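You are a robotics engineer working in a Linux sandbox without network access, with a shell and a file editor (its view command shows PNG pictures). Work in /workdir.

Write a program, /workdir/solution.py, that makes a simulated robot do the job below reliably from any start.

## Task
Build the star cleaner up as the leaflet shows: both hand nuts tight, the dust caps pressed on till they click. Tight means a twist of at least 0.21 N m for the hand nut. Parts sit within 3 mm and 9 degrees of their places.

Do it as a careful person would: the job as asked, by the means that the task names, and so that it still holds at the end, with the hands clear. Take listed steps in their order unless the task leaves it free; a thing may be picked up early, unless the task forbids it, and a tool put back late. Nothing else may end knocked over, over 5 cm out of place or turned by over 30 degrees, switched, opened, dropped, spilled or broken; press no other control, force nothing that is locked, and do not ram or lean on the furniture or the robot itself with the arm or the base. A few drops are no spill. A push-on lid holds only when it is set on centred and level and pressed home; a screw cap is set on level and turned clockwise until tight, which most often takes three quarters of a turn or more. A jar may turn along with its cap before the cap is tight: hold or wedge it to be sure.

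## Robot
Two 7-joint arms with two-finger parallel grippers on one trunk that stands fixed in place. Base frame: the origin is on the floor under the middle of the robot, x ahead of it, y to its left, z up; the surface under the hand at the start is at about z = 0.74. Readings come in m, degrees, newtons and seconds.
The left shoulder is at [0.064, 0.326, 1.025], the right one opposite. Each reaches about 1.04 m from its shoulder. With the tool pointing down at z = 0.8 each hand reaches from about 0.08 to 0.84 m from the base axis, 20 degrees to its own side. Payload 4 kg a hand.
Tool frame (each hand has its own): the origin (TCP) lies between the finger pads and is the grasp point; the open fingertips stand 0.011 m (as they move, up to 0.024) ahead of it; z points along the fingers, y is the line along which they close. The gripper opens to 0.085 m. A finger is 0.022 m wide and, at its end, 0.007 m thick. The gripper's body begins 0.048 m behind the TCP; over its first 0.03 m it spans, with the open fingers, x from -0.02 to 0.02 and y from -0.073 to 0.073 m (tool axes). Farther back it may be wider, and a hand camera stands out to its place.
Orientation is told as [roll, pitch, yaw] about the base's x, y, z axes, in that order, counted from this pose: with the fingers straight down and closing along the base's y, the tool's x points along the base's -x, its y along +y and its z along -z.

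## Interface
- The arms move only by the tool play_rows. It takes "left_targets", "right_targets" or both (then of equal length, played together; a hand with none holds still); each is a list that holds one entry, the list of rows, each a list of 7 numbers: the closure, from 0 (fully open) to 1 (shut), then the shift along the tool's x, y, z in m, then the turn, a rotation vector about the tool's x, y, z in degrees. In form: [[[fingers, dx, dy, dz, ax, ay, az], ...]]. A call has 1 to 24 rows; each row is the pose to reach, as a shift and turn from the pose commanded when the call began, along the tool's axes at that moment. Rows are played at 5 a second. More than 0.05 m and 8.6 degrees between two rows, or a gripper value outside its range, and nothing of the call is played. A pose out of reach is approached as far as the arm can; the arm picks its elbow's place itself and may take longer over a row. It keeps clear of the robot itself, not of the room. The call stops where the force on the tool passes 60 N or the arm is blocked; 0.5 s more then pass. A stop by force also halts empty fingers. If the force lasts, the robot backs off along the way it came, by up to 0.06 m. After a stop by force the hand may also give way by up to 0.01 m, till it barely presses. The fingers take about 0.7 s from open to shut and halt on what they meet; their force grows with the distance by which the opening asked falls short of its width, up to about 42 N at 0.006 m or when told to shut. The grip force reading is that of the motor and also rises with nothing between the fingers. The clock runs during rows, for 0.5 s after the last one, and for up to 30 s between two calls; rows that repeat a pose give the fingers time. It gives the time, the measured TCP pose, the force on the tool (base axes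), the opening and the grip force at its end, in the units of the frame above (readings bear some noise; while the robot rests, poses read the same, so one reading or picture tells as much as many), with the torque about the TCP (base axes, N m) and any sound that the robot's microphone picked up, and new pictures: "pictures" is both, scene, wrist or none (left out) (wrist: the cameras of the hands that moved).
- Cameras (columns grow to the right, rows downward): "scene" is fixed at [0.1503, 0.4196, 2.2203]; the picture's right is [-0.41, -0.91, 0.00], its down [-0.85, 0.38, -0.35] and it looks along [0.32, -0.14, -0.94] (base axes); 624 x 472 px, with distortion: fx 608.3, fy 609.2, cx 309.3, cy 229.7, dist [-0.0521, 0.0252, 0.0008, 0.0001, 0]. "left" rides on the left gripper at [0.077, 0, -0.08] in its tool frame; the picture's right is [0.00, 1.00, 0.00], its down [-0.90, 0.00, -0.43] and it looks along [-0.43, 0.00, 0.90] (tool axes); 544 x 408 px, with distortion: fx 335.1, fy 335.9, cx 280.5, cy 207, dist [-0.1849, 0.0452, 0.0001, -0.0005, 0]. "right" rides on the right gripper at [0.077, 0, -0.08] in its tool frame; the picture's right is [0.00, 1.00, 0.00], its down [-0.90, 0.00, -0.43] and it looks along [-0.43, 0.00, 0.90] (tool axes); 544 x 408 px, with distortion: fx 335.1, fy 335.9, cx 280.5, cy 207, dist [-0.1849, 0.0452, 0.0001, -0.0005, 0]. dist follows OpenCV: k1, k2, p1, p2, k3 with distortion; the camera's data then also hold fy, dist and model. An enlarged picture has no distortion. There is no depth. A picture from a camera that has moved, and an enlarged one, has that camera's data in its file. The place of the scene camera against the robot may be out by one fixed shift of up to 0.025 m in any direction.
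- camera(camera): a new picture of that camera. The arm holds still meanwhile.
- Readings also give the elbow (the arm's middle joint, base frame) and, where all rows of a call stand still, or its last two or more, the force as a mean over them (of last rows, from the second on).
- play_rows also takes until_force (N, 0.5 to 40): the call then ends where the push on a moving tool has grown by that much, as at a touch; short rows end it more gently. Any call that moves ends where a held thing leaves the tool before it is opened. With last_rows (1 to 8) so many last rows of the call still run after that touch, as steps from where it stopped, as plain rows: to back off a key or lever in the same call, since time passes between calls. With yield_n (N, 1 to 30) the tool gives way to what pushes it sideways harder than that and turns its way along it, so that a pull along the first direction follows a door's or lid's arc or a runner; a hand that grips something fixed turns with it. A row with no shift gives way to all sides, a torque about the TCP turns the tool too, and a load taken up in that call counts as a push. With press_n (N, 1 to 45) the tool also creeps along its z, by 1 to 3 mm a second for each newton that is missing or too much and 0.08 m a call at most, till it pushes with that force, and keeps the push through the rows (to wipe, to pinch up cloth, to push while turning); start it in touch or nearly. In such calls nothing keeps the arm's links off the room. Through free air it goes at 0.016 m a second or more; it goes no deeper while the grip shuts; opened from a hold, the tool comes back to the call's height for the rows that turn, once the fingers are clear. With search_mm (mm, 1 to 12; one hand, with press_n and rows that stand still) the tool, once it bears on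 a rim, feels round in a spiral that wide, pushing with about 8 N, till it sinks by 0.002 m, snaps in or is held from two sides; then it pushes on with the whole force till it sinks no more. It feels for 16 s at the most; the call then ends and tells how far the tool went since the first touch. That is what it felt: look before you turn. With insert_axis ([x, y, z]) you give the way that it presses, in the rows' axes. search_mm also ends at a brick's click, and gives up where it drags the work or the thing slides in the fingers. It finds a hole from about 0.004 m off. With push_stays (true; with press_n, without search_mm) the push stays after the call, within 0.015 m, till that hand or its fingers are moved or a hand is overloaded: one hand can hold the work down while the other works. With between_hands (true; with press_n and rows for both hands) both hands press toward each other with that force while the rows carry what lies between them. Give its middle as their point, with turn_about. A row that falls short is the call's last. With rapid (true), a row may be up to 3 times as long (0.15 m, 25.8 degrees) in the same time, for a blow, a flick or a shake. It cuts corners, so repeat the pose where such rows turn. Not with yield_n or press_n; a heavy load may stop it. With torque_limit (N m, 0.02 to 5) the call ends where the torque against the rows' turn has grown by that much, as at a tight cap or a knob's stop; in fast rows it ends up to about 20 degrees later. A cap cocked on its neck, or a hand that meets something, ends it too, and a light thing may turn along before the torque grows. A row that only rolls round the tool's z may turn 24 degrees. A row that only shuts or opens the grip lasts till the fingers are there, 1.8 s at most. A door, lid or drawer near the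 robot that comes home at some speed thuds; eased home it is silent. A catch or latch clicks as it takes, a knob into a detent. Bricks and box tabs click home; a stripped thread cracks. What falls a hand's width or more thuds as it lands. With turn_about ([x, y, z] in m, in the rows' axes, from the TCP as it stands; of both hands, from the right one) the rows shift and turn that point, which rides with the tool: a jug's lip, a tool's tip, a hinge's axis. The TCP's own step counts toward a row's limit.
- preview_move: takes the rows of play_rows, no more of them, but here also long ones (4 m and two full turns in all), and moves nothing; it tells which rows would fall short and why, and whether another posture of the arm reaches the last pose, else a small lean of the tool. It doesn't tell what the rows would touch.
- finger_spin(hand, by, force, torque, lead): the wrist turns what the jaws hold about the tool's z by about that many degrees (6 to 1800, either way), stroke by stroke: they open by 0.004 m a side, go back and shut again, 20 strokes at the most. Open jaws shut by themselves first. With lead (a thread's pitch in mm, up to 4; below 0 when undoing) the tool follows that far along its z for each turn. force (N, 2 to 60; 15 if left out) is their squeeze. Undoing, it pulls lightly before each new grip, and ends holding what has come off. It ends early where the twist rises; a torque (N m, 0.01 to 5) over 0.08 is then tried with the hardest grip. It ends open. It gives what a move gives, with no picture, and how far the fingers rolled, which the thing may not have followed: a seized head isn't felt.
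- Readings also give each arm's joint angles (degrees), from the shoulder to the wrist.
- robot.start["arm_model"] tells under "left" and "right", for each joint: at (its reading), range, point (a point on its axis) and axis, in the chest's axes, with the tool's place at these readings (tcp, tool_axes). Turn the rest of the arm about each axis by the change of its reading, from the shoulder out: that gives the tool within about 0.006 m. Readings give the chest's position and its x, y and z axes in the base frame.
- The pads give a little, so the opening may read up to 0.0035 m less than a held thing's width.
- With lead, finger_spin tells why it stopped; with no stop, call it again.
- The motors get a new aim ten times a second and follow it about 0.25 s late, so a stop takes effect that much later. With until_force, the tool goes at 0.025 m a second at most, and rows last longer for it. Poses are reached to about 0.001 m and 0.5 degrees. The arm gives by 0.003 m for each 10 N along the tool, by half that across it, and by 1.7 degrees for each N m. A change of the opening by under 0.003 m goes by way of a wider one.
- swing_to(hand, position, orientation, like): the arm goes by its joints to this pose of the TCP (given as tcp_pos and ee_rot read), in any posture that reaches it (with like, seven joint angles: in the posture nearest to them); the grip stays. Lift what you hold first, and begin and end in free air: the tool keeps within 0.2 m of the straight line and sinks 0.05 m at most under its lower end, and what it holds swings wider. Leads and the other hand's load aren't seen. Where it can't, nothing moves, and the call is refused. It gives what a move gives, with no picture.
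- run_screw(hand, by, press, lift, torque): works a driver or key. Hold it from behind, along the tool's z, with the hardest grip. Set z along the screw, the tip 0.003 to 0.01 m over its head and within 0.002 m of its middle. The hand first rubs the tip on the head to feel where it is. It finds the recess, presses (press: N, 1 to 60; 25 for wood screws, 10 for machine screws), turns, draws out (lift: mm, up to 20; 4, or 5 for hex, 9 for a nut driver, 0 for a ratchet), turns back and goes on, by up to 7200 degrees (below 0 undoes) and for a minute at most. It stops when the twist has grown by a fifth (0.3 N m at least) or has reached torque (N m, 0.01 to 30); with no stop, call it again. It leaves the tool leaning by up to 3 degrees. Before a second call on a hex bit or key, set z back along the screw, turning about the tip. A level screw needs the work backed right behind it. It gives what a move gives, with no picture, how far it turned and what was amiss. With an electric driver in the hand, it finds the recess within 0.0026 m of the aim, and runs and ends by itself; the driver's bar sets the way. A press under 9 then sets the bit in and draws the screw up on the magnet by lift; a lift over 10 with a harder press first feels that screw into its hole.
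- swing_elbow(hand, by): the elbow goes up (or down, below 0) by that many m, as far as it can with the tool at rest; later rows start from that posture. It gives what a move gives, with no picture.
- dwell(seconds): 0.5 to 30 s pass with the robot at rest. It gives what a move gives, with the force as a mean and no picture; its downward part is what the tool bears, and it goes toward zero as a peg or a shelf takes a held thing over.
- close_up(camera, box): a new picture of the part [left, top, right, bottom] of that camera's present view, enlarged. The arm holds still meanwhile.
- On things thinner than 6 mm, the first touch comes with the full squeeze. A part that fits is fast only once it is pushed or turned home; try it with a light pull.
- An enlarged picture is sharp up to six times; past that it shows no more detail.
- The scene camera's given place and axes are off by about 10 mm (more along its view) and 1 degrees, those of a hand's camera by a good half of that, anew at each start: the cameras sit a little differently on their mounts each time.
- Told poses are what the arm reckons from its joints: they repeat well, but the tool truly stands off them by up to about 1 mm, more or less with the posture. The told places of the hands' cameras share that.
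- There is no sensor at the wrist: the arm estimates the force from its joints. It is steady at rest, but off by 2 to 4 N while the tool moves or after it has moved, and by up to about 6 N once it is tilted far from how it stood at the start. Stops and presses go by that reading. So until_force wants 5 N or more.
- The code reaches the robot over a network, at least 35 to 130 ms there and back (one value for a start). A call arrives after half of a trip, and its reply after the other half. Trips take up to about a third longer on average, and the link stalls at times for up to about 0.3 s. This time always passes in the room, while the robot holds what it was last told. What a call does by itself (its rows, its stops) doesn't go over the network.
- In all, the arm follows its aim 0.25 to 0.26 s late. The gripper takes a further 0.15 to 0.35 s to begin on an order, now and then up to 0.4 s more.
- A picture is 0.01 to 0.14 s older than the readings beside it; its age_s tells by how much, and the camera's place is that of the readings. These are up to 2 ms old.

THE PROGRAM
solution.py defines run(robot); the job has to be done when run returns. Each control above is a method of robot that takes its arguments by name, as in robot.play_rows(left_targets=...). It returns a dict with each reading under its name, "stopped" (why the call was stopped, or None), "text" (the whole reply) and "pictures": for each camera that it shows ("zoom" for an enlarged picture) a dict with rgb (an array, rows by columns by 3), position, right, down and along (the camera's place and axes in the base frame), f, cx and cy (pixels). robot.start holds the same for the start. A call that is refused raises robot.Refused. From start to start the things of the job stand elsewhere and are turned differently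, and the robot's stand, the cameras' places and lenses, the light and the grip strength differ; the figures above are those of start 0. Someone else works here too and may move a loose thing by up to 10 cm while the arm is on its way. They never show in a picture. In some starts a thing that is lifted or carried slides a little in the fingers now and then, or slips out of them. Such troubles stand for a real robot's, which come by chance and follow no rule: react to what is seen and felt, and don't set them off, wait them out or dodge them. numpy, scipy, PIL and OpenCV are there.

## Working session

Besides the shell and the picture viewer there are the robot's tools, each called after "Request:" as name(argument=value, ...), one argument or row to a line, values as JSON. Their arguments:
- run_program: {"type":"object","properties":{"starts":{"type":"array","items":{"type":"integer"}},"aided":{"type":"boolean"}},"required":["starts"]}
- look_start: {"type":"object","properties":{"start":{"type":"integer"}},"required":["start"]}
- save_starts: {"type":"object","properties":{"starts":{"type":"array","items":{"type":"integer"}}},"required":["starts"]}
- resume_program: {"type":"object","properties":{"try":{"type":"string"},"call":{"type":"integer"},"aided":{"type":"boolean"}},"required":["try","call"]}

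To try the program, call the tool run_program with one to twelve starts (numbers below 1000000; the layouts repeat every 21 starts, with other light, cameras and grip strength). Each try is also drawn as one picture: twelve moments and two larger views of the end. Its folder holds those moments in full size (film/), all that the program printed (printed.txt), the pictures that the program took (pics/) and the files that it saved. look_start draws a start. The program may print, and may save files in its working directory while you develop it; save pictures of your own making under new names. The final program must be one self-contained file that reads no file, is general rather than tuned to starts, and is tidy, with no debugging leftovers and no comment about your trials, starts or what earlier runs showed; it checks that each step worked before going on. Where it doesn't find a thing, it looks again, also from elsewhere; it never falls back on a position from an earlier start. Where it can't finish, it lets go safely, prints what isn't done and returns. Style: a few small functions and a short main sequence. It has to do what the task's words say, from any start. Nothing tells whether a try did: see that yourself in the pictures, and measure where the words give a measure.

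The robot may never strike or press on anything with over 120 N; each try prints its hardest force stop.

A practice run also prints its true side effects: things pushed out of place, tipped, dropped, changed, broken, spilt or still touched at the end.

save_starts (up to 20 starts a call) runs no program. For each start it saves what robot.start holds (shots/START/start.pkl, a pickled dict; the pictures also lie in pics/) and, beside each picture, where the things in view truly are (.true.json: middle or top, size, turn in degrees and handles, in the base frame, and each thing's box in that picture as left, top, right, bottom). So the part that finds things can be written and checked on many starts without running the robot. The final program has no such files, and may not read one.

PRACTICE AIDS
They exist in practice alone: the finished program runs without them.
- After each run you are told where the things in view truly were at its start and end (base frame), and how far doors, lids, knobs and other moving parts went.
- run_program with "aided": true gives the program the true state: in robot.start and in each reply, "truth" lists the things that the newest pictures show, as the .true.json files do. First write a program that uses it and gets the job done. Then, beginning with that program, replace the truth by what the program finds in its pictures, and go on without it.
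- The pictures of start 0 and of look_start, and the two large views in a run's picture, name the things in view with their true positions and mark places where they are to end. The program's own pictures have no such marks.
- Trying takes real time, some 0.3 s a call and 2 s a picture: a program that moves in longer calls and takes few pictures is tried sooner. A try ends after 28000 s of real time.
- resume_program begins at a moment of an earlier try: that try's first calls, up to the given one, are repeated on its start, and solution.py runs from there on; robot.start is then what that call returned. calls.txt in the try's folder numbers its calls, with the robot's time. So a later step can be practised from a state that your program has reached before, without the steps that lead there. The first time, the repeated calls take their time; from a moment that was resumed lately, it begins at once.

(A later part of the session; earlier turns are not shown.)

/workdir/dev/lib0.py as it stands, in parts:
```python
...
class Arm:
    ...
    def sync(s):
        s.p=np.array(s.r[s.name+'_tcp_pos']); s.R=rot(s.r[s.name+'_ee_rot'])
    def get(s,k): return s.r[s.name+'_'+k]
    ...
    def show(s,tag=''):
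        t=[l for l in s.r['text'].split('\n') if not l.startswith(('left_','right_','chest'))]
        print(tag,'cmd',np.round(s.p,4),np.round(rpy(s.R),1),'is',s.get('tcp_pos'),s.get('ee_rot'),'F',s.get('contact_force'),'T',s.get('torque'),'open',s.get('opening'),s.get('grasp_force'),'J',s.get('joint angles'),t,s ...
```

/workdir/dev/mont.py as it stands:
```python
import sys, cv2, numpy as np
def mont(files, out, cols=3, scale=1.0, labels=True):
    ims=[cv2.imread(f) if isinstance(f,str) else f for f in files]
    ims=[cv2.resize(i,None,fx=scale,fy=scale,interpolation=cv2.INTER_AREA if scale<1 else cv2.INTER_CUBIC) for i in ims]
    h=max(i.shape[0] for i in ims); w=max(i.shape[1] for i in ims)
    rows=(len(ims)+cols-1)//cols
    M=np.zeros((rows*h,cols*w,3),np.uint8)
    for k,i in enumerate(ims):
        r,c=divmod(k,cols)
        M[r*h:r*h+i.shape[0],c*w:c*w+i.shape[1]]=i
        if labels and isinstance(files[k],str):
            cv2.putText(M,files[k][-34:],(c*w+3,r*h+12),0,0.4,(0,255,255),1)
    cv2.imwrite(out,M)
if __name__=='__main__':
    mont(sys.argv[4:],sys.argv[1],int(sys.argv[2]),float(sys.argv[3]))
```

View /workdir/dev/m1.png

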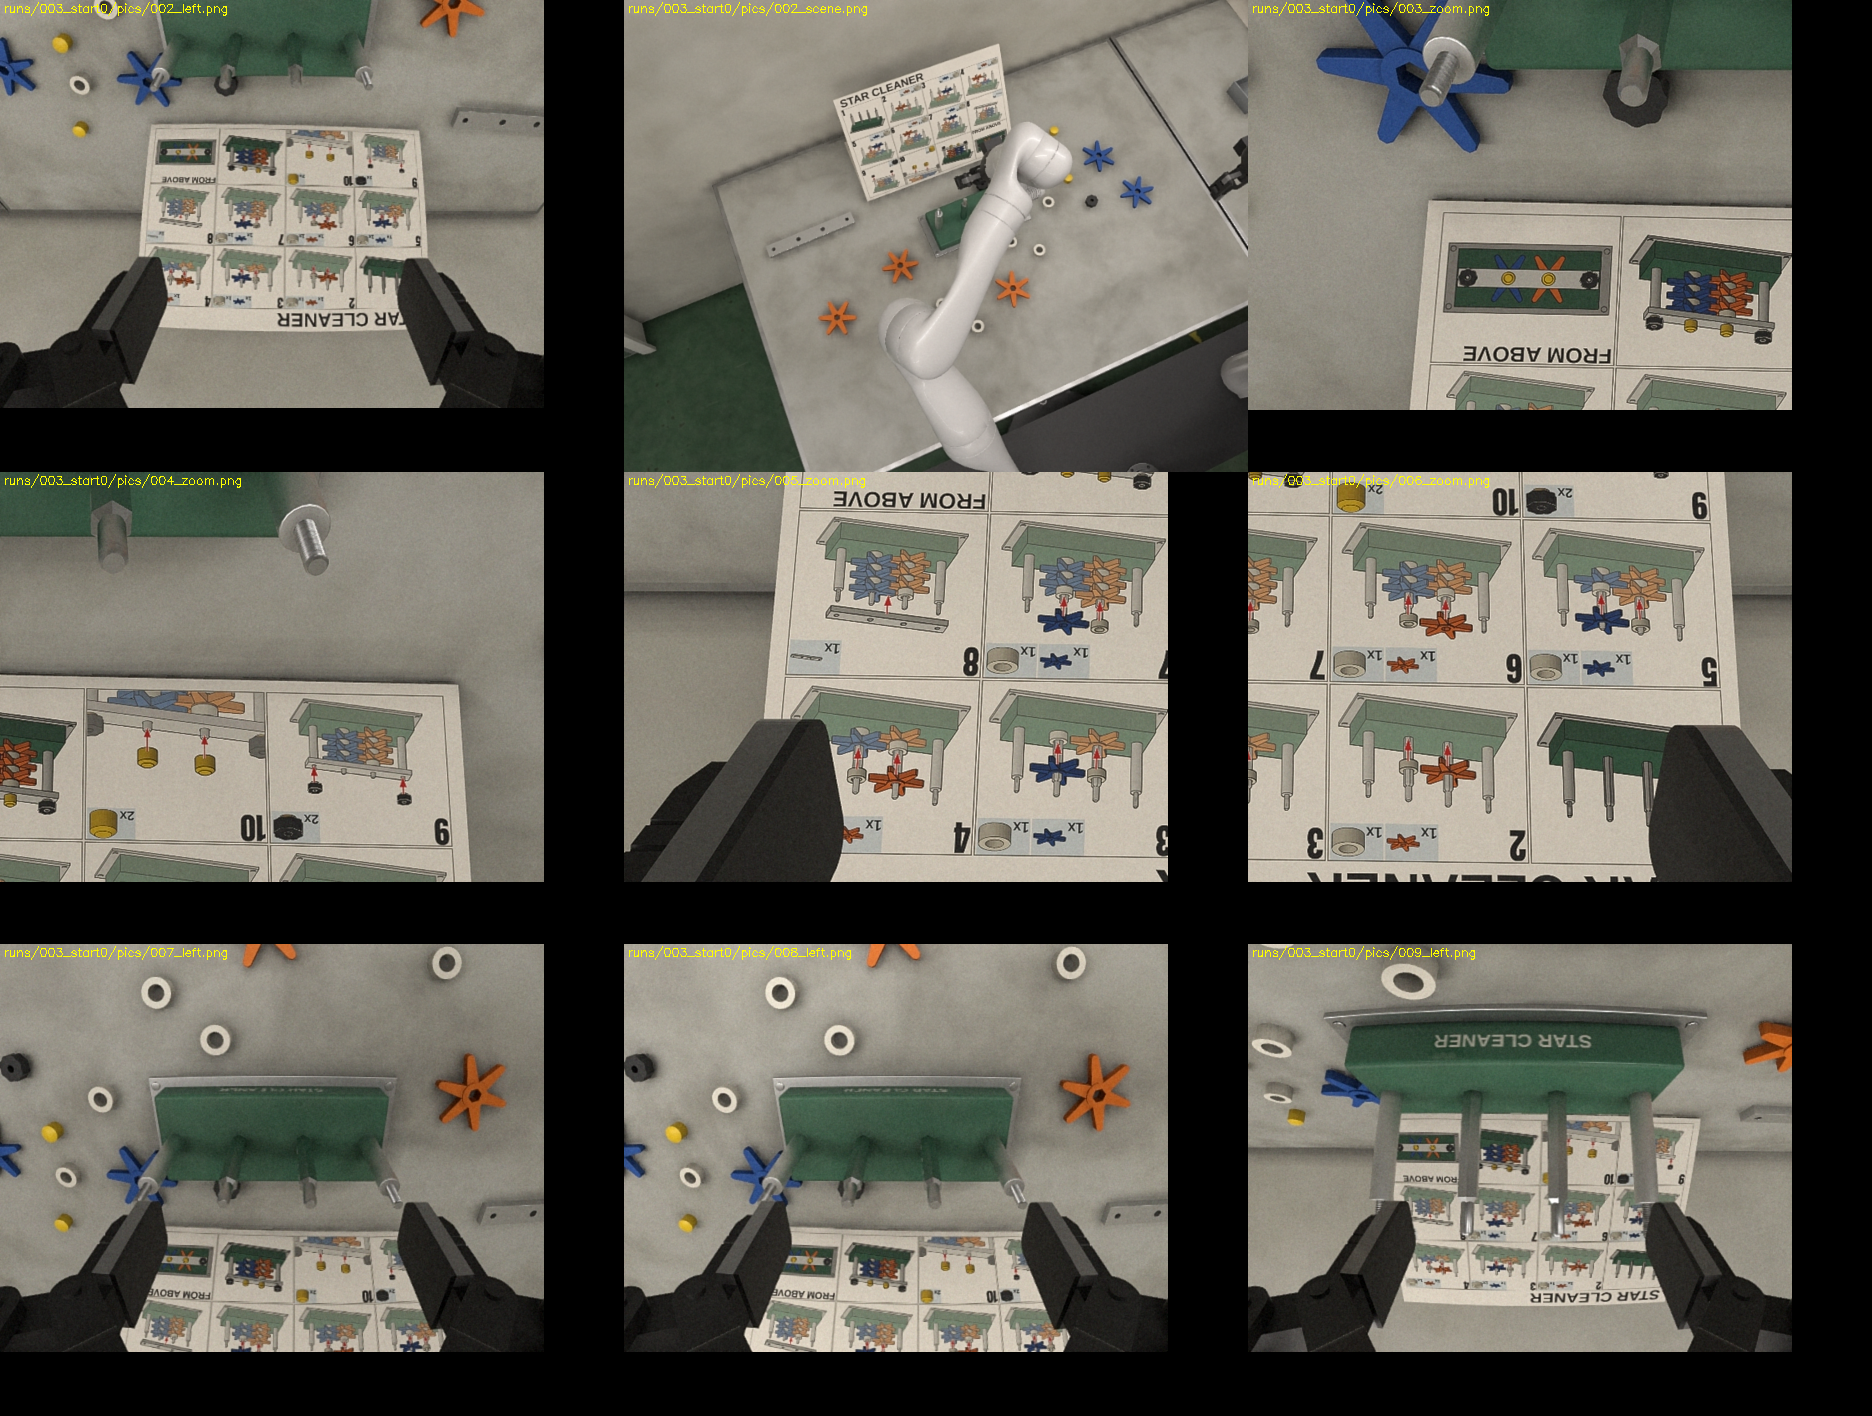

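```bash
cd /workdir; cat > dev/kin.py <<'EOF'
import numpy as np, pickle
from scipy.spatial.transform import Rotation as Rot
R0=np.diag([-1.,1.,-1.])
def rot(rpy): return Rot.from_euler('xyz',rpy,degrees=True).as_matrix()@R0
class Kin:
    def __init__(s,start,name):
        m=start['arm_model'][name]
        s.at=np.array(m['at']); s.rng=np.array(m['range']); s.pt=np.array(m['point'])+start['chest position']
        s.ax=np.array(m['axis']); s.ax/=np.linalg.norm(s.ax,axis=1)[:,None]
        s.tcp=np.array(m['tcp'])+start['chest position']; s.R=np.array(m['tool_axes']).T
    def fk(s,q):
        R=np.eye(3); t=np.zeros(3); P=[];A=[]
        for i in range(7):
            P.append(R@s.pt[i]+t); A.append(R@s.ax[i])
            Ri=Rot.from_rotvec(s.ax[i]*np.radians(q[i]-s.at[i])).as_matrix()
            t=t+R@(s.pt[i]-Ri@s.pt[i]); R=R@Ri
        return R@s.tcp+t,R@s.R,np.array(P),np.array(A)
if __name__=='__main__':
    np.set_printoptions(precision=4,suppress=True)
    for n in ('left','right'):
        for s in (0,1,5):
            d=pickle.load(open(f'shots/{s}/start.pkl','rb'))
            k=Kin(d,n); p,R,P,A=k.fk(np.zeros(7)); print(n,s,p,R.ravel()); 
            if s==1: print(np.c_[P,A])
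    import json, cv2
    for s in range(11):
        d=pickle.load(open(f'shots/{s}/start.pkl','rb'))
        c=d['pictures']['scene']; im=c['rgb']
        K=np.array([[c['f'],0,c['cx']],[0,c['fy'],c['cy']],[0,0,1]]); Rc=np.array([c['right'],c['down'],c['along']])
        xs,ys=np.meshgrid(np.arange(1.1,0.2,-0.002),np.arange(0.85,-0.7,-0.002),indexing='ij')
        P=np.stack([xs,ys,np.full_like(xs,0.76)],-1).reshape(-1,3)
        uv=cv2.projectPoints((P-c['position'])@Rc.T,np.zeros(3),np.zeros(3),K,np.array(c['dist'],float))[0].reshape(*xs.shape,2).astype('f4')
        o=cv2.remap(im,uv[...,0],uv[...,1],cv2.INTER_LINEAR)[...,::-1].copy()
        for x in (0.4,0.6,0.7,0.8): cv2.line(o,(0,int((1.1-x)/.002)),(2000,int((1.1-x)/.002)),(0,255,255),1)
        cv2.line(o,(425,0),(425,1000),(0,255,255),1)
        cv2.imwrite(f'dev/o{s}.png',o)
EOF
python3 dev/kin.py; python3 dev/mont.py dev/m1.png 3 0.8 dev/o{0,1,2,3,4,5,6,7,8,9,10}.png
```

```text
left 0 [0.0597 0.3287 2.0697] [-1.     -0.0003 -0.0001  0.0003 -1.      0.     -0.0001  0.      1.    ]
left 1 [0.06   0.3287 2.0693] [-1.      0.0001 -0.     -0.0001 -1.      0.0002 -0.      0.0002  1.    ]
[[ 0.0601  0.3301  0.8963  0.      0.     -1.    ]
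 [ 0.0601  0.3354  1.0247 -0.0001  1.      0.    ]
 [ 0.0601  0.3418  1.235  -0.      0.      1.    ]
 [ 0.0601  0.3355  1.4455 -0.0001  1.     -0.0001]
 [ 0.0601  0.3291  1.654  -0.0001  0.0001  1.    ]
 [ 0.0601  0.329   1.7598 -0.0001  1.     -0.0002]
 [ 0.06    0.3288  1.9273 -0.      0.0002  1.    ]]
left 5 [0.0597 0.3287 2.0694] [-1.     -0.0001 -0.0002  0.0001 -1.      0.     -0.0002  0.      1.    ]
right 0 [ 0.0603 -0.3286  2.0696] [-1.      0.0001  0.0001 -0.0001 -1.     -0.0001  0.0001 -0.0001  1.    ]
right 1 [ 0.0602 -0.3286  2.0694] [-1.     -0.0002  0.      0.0002 -1.      0.0001  0.      0.0001  1.    ]
[[ 0.0601 -0.3299  0.8963  0.      0.      1.    ]
 [ 0.0601 -0.3353  1.0247  0.0001  1.      0.    ]
 [ 0.0601 -0.3417  1.2351  0.      0.     -1.    ]
 [ 0.0601 -0.3353  1.4455  0.0001  1.     -0.    ]
 [ 0.0602 -0.3289  1.6539 -0.0001 -0.0001 -1.    ]
 [ 0.0602 -0.3287  1.7599  0.0001  1.     -0.    ]
 [ 0.0602 -0.3286  1.9273 -0.     -0.0001 -1.    ]]
right 5 [ 0.0597 -0.3287  2.0694] [-1.      0.      0.     -0.     -1.      0.0001  0.      0.0001  1.    ]
```

View /workdir/dev/m1.png

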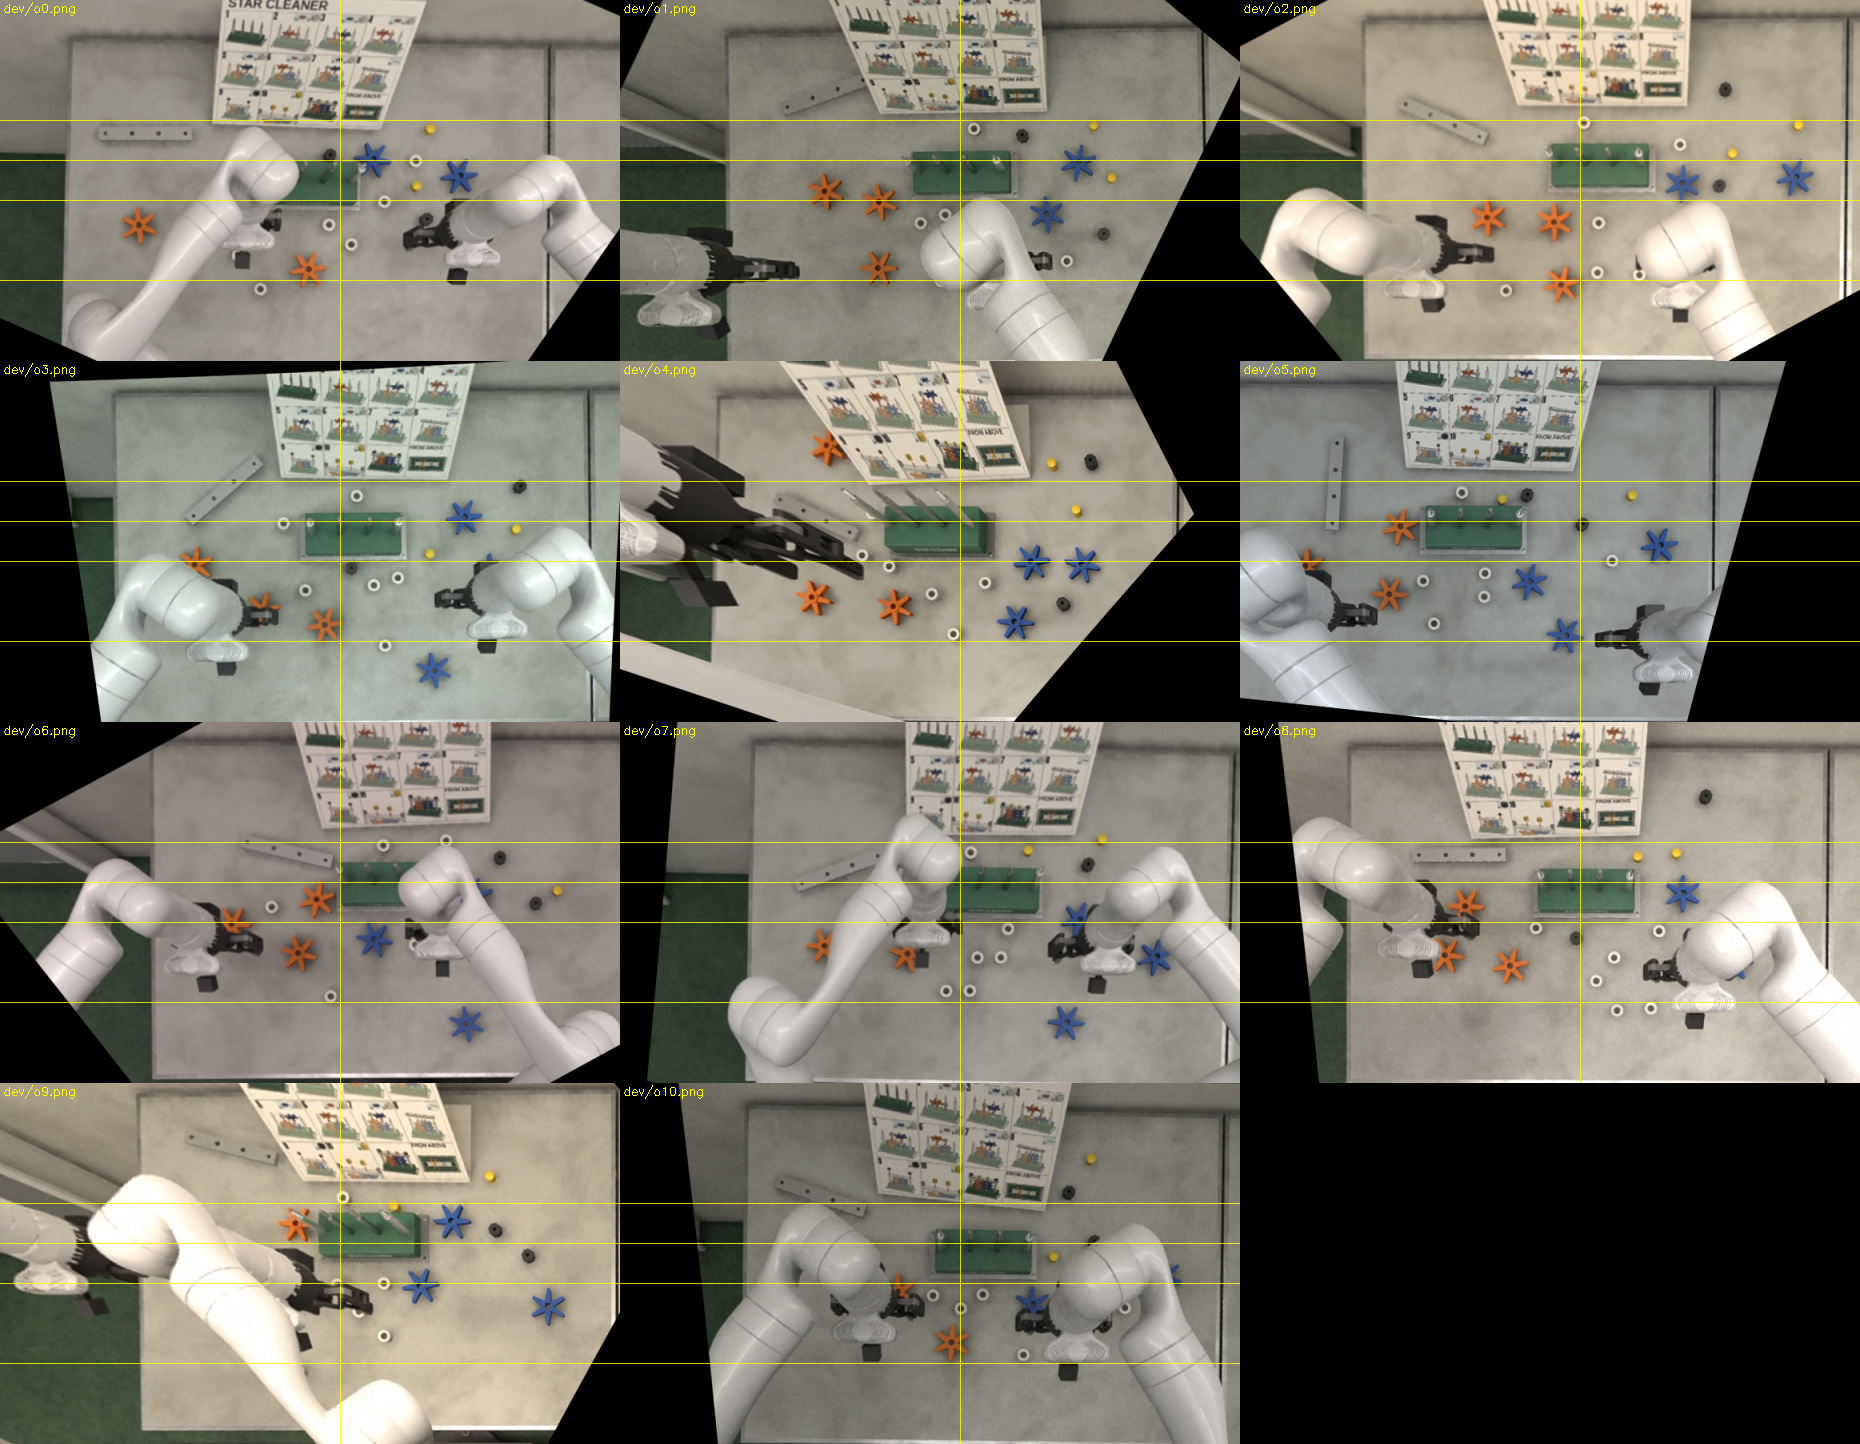

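```bash
cd /workdir; cat >> dev/lib0.py <<'EOF'
def swing(a,p,e):
    sh=np.array([0.06,0.33 if a.name=='left' else -0.33]); az=np.degrees(np.arctan2(p[1]-sh[1],p[0]-sh[0]))
    j7=(180+az-e[2]+180)%360-180
    like=[-az,30,0,70,0,80,j7] if a.name=='left' else [az,30,0,70,0,80,-j7]
    try:
        a.r=a.robot.swing_to(hand=a.name,position=[float(v) for v in p],orientation=[float(v) for v in e],like=[float(v) for v in like])
    except a.robot.Refused as ex:
        print('refused',p,e,ex); return False
    a.sync(); a.show('swing'); return True
SHOTS=[]
def shot(a,box=None,cam=None):
    cam=cam or a.name
    r=a.robot.camera(camera=cam) if box is None else a.robot.close_up(camera=cam,box=[float(b) for b in box])
    p=dict(list(r['pictures'].values())[0]); p['tcp']=a.get('tcp_pos'); p['rot']=a.get('ee_rot'); p['cam']=cam; p['truth']=r.get('truth')
    SHOTS.append(p); pickle.dump(SHOTS,open('shots.pkl','wb')); return p
def proj(c,P):
    K=np.array([[c['f'],0,c['cx']],[0,c.get('fy',c['f']),c['cy']],[0,0,1]]); Rc=np.array([c['right'],c['down'],c['along']])
    return cv2.projectPoints((np.array(P,float).reshape(-1,3)-c['position'])@Rc.T,np.zeros(3),np.zeros(3),K,np.array(c.get('dist',[0]*5),float))[0].reshape(-1,2)
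def zoom(a,c,P,w=91):
    u,v=proj(c,P)[0]; h=w*.75
    u=np.clip(u,w/2,544-w/2); v=np.clip(v,h/2,408-h/2)
    return shot(a,[u-w/2,v-h/2,u+w/2,v+h/2])
EOF
cat dev/lib0.py > solution.py; cat >> solution.py <<'EOF'
def run(robot):
    L=Arm(robot,'left'); Rr=Arm(robot,'right')
    t=time.time()
    swing(Rr,[0.35,-0.4,1.1],[0,0,180])
    for p,e in [([0.62,0.09,1.0],[0,0,180]),([0.67,0.06,0.97],[0,0,180]),([0.66,0.2,0.97],[0,0,-90]),([0.66,0.08,0.96],[0,0,90]),([0.60,0.09,0.97],[0,0,0]),([0.58,0.09,0.90],[0,-50,0])]:
        if swing(L,p,e):
            c=shot(L)
            zoom(L,c,[0.665,0.04,0.88],200); zoom(L,c,[0.665,0.15,0.88],200)
    for p,e in [([0.5,0.073,0.84],[0,0,180]),([0.463,0.073,0.78],[0,0,180])]:
        swing(L,p,e); c=shot(L); zoom(L,c,[0.463,0.073,0.754],250)
    swing(L,[0.45,0.1,0.95],[0,0,180])
    swing(Rr,[0.45,-0.25,1.0],[70,0,180]); 
    print(time.time()-t)
EOF
sed -i 's/swing(Rr,\[0.45,-0.25,1.0\],\[70,0,180\]); /swing(Rr,[0.45,-0.22,1.05],[0,-65,90]); shot(Rr); swing(L,[0.45,0.1,0.95],[0,0,90]); shot(Rr); L.move(grip=0.65,hold=5); L.show(); shot(Rr); shot(L); L.move(grip=1,hold=5); L.show(); shot(Rr); shot(L)/' solution.py; tail -5 solution.py
```

```text
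    for p,e in [([0.5,0.073,0.84],[0,0,180]),([0.463,0.073,0.78],[0,0,180])]:
        swing(L,p,e); c=shot(L); zoom(L,c,[0.463,0.073,0.754],250)
    swing(L,[0.45,0.1,0.95],[0,0,180])
    swing(Rr,[0.45,-0.22,1.05],[0,-65,90]); shot(Rr); swing(L,[0.45,0.1,0.95],[0,0,90]); shot(Rr); L.move(grip=0.65,hold=5); L.show(); shot(Rr); shot(L); L.move(grip=1,hold=5); L.show(); shot(Rr); shot(L)
    print(time.time()-t)
```

Request:
run_program(
  starts=[0],
  aided=true,
)

```text
start 0: the program ran to its end; ended at 69 s after 42 calls; force stops 0; side effects: none; picture: runs/004_start0/film.png
truly, at the start (base frame, m): orange star wheel middle [0.463, 0.073, 0.747], turned 159.0 degrees; spacer ring middle [0.635, -0.112, 0.747], turned 141.0 degrees; blue star wheel middle [0.704, -0.299, 0.747], turned 157.0 degrees; spacer ring middle [0.496, 0.249, 0.747], turned 98.0 degrees; orange star wheel middle [0.628, 0.305, 0.747], turned 17.0 degrees; spacer ring middle [0.412, 0.192, 0.747], turned 22.0 degrees; blue star wheel middle [0.741, -0.084, 0.747], turned 23.0 degrees; spacer ring middle [0.575, 0.024, 0.747], turned -41.0 degrees; orange star wheel middle [0.566, 0.496, 0.747], turned 8.0 degrees; spacer ring middle [0.738, -0.189, 0.747], turned -17.0 degrees; blue star wheel middle [0.57, -0.341, 0.747], turned -158.0 degrees; spacer ring middle [0.527, -0.031, 0.747], turned 83.0 degrees; bridge bar middle [0.797, 0.485, 0.746], turned -89.0 degrees; hand nut middle [0.748, 0.024, 0.749], turned -96.0 degrees; dust cap middle [0.676, -0.192, 0.749], turned -104.0 degrees; hand nut middle [0.593, -0.216, 0.749], turned 67.0 degrees
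truly, at the end (base frame, m): orange star wheel middle [0.463, 0.073, 0.747], turned 159.0 degrees; blue star wheel middle [0.704, -0.299, 0.747], turned 157.0 degrees; spacer ring middle [0.496, 0.249, 0.747], turned 98.0 degrees; orange star wheel middle [0.628, 0.305, 0.747], turned 17.0 degrees; spacer ring middle [0.412, 0.192, 0.747], turned 22.0 degrees; blue star wheel middle [0.741, -0.084, 0.747], turned 23.0 degrees; spacer ring middle [0.575, 0.024, 0.747], turned -41.0 degrees; orange star wheel middle [0.566, 0.496, 0.747], turned 8.0 degrees; spacer ring middle [0.738, -0.189, 0.747], turned -17.0 degrees; blue star wheel middle [0.57, -0.341, 0.747], turned -158.0 degrees; spacer ring middle [0.527, -0.031, 0.747], turned 83.0 degrees; bridge bar middle [0.797, 0.485, 0.746], turned -89.0 degrees; hand nut middle [0.748, 0.024, 0.749], turned -96.0 degrees; dust cap middle [0.676, -0.192, 0.749], turned -104.0 degrees; hand nut middle [0.593, -0.216, 0.749], turned 67.0 degrees; dust cap middle [0.82, -0.225, 0.749], turned 149.0 degrees
 0.2001, 0.9705] [0.0, -0.2, -90.2] F [-0.8, 0.7, -0.9] T [0.09, -0.15, 0.1] open 0.0851 0.1 J [17.3, 45.8, 13.2, 51.6, -9.7, 83.4, -96.6] ['t: 22.1'] None
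swing cmd [0.6601 0.08   0.9598] [ 0.  -0.1 90.3] is [0.6601, 0.08, 0.9598] [0.0, -0.1, 90.3] F [-0.7, 1.4, -0.7] T [-0.02, -0.37, 0.08] open 0.0851 0.1 J [28.1, 53.1, 18.1, 39.2, -14.3, 89.1, 73.0] ['t: 31.6'] None
swing cmd [0.6002 0.0903 0.9709] [ 0.  -0.1  0.2] is [0.6002, 0.0903, 0.9709] [0.0, -0.1, 0.2] F [-1.5, 1.5, -1.0] T [-0.01, -0.34, 0.09] open 0.0851 0.0 J [18.3, 42.7, -12.4, 58.2, 8.6, 79.7, 150.9] ['t: 36.3'] None
swing cmd [0.58   0.09   0.9002] [  0. -50.   0.] is [0.58, 0.09, 0.9002] [0.0, -50.0, 0.0] F [0.2, 1.3, -2.6] T [0.03, -0.01, -0.25] open 0.0851 0.0 J [76.6, 42.5, 53.4, 121.4, 2.7, -10.7, 132.9] ['t: 41.8'] None
swing cmd [0.4996 0.0732 0.8396] [   0.     0.  -179.9] is [0.4996, 0.0732, 0.8396] [0.0, 0.0, -179.9] F [0.5, 2.1, -1.8] T [-0.09, 0.04, 0.08] open 0.0851 0.0 J [46.8, 41.2, 27.3, 91.0, -22.1, 53.1, -12.0] ['t: 49.9'] None
swing cmd [0.4627 0.0726 0.7798] [   0.     0.  -179.9] is [0.4627, 0.0726, 0.7798] [0.0, 0.0, -179.9] F [-0.2, 1.0, -1.3] T [-0.06, -0.24, 0.26] open 0.0851 0.1 J [53.8, 45.9, 33.9, 100.3, -34.7, 44.7, -2.7] ['t: 51.4'] None
swing cmd [0.4499 0.1    0.9507] [ 1.000e-01  2.000e-01 -1.799e+02] is [0.4499, 0.1, 0.9507] [0.1, 0.2, -179.9] F [-0.5, 2.1, -0.3] T [-0.19, -0.26, 0.08] open 0.0851 0.1 J [14.9, 26.5, -22.8, 93.0, 11.2, 62.6, -40.7] ['t: 54.8'] None
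swing cmd [ 0.4501 -0.2198  1.05  ] [  0.3 -65.1  89.7] is [0.4501, -0.2198, 1.05] [0.3, -65.1, 89.7] F [2.2, -0.1, -1.7] T [0.25, 0.06, 0.25] open 0.0851 0.0 J [-41.4, 30.7, -25.4, 104.8, -49.2, 79.1, -49.0] ['t: 58.7'] None
swing cmd [0.4501 0.1    0.9496] [-0.1 -0.1 90. ] is [0.4501, 0.1, 0.9496] [-0.1, -0.1, 90.0] F [-0.3, 2.7, -1.6] T [-0.3, -0.07, -0.04] open 0.0851 0.0 J [18.9, 25.9, -16.9, 93.0, 8.4, 62.4, 51.9] ['t: 64.1'] None
 cmd [0.4501 0.1    0.9496] [-0.1 -0.1 90. ] is [0.4501, 0.1, 0.9496] [-0.1, -0.1, 90.0] F [-0.7, 1.8, -0.7] T [-0.12, -0.09, -0.01] open 0.0304 0.1 J [18.9, 25.9, -16.9, 93.0, 8.4, 62.4, 51.9] ['t: 66.7', "left joints allow a turn about the tool's z of: [170.0, -290.0]"] None
 cmd [0.4501 0.1    0.9496] [-0.1 -0.1 90. ] is [0.4501, 0.1, 0.9496] [-0.1, -0.1, 90.0] F [-0.9, 1.9, -0.3] T [-0.14, -0.14, -0.04] open 0.0 30.6 J [18.9, 25.9, -16.9, 93.0, 8.4, 62.4, 51.9] ['t: 69.0', "left joints allow a turn about the tool's z of: [170.0, -290.0]"] None
53.0083327293396
```

```bash
cd /workdir; ls runs/004_start0 runs/004_start0/pics | tr '\n' ' '; cd runs/004_start0/pics; F=$(ls *.png | grep -v ^000); echo $F; cd /workdir; python3 dev/mont.py dev/m1.png 3 1 $(ls runs/004_start0/pics/*.png | grep -v /000 | head -9);  python3 dev/mont.py dev/m2.png 3 1 $(ls runs/004_start0/pics/*.png | grep -v /000 | tail -n +10 | head -9); python3 dev/mont.py dev/m3.png 4 0.9 $(ls runs/004_start0/pics/*.png | grep -v /000 | tail -n +19)
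```

```text
runs/004_start0: calls.txt film film.png pics printed.txt shots.pkl solution.py  runs/004_start0/pics: 000_left.json 000_left.png 000_right.json 000_right.png 000_scene.json 000_scene.png 005_left.json 005_left.png 006_zoom.json 006_zoom.png 007_zoom.json 007_zoom.png 009_left.json 009_left.png 010_zoom.json 010_zoom.png 011_zoom.json 011_zoom.png 014_left.json 014_left.png 015_zoom.json 015_zoom.png 016_zoom.json 016_zoom.png 019_left.json 019_left.png 020_zoom.json 020_zoom.png 021_zoom.json 021_zoom.png 023_left.json 023_left.png 024_zoom.json 024_zoom.png 025_zoom.json 025_zoom.png 028_left.json 028_left.png 029_zoom.json 029_zoom.png 030_zoom.json 030_zoom.png 033_left.json 033_left.png 034_zoom.json 034_zoom.png 036_left.json 036_left.png 037_zoom.json 037_zoom.png 041_right.json 041_right.png 044_right.json 044_right.png 046_right.json 046_right.png 047_left.json 047_left.png 049_right.json 049_right.png 050_left.json 050_left.png 005_left.png 006_zoom.png 007_zoom.png 009_left.png 010_zoom.png 011_zoom.png 014_left.png 015_zoom.png 016_zoom.png 019_left.png 020_zoom.png 021_zoom.png 023_left.png 024_zoom.png 025_zoom.png 028_left.png 029_zoom.png 030_zoom.png 033_left.png 034_zoom.png 036_left.png 037_zoom.png 041_right.png 044_right.png 046_right.png 047_left.png 049_right.png 050_left.png
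```

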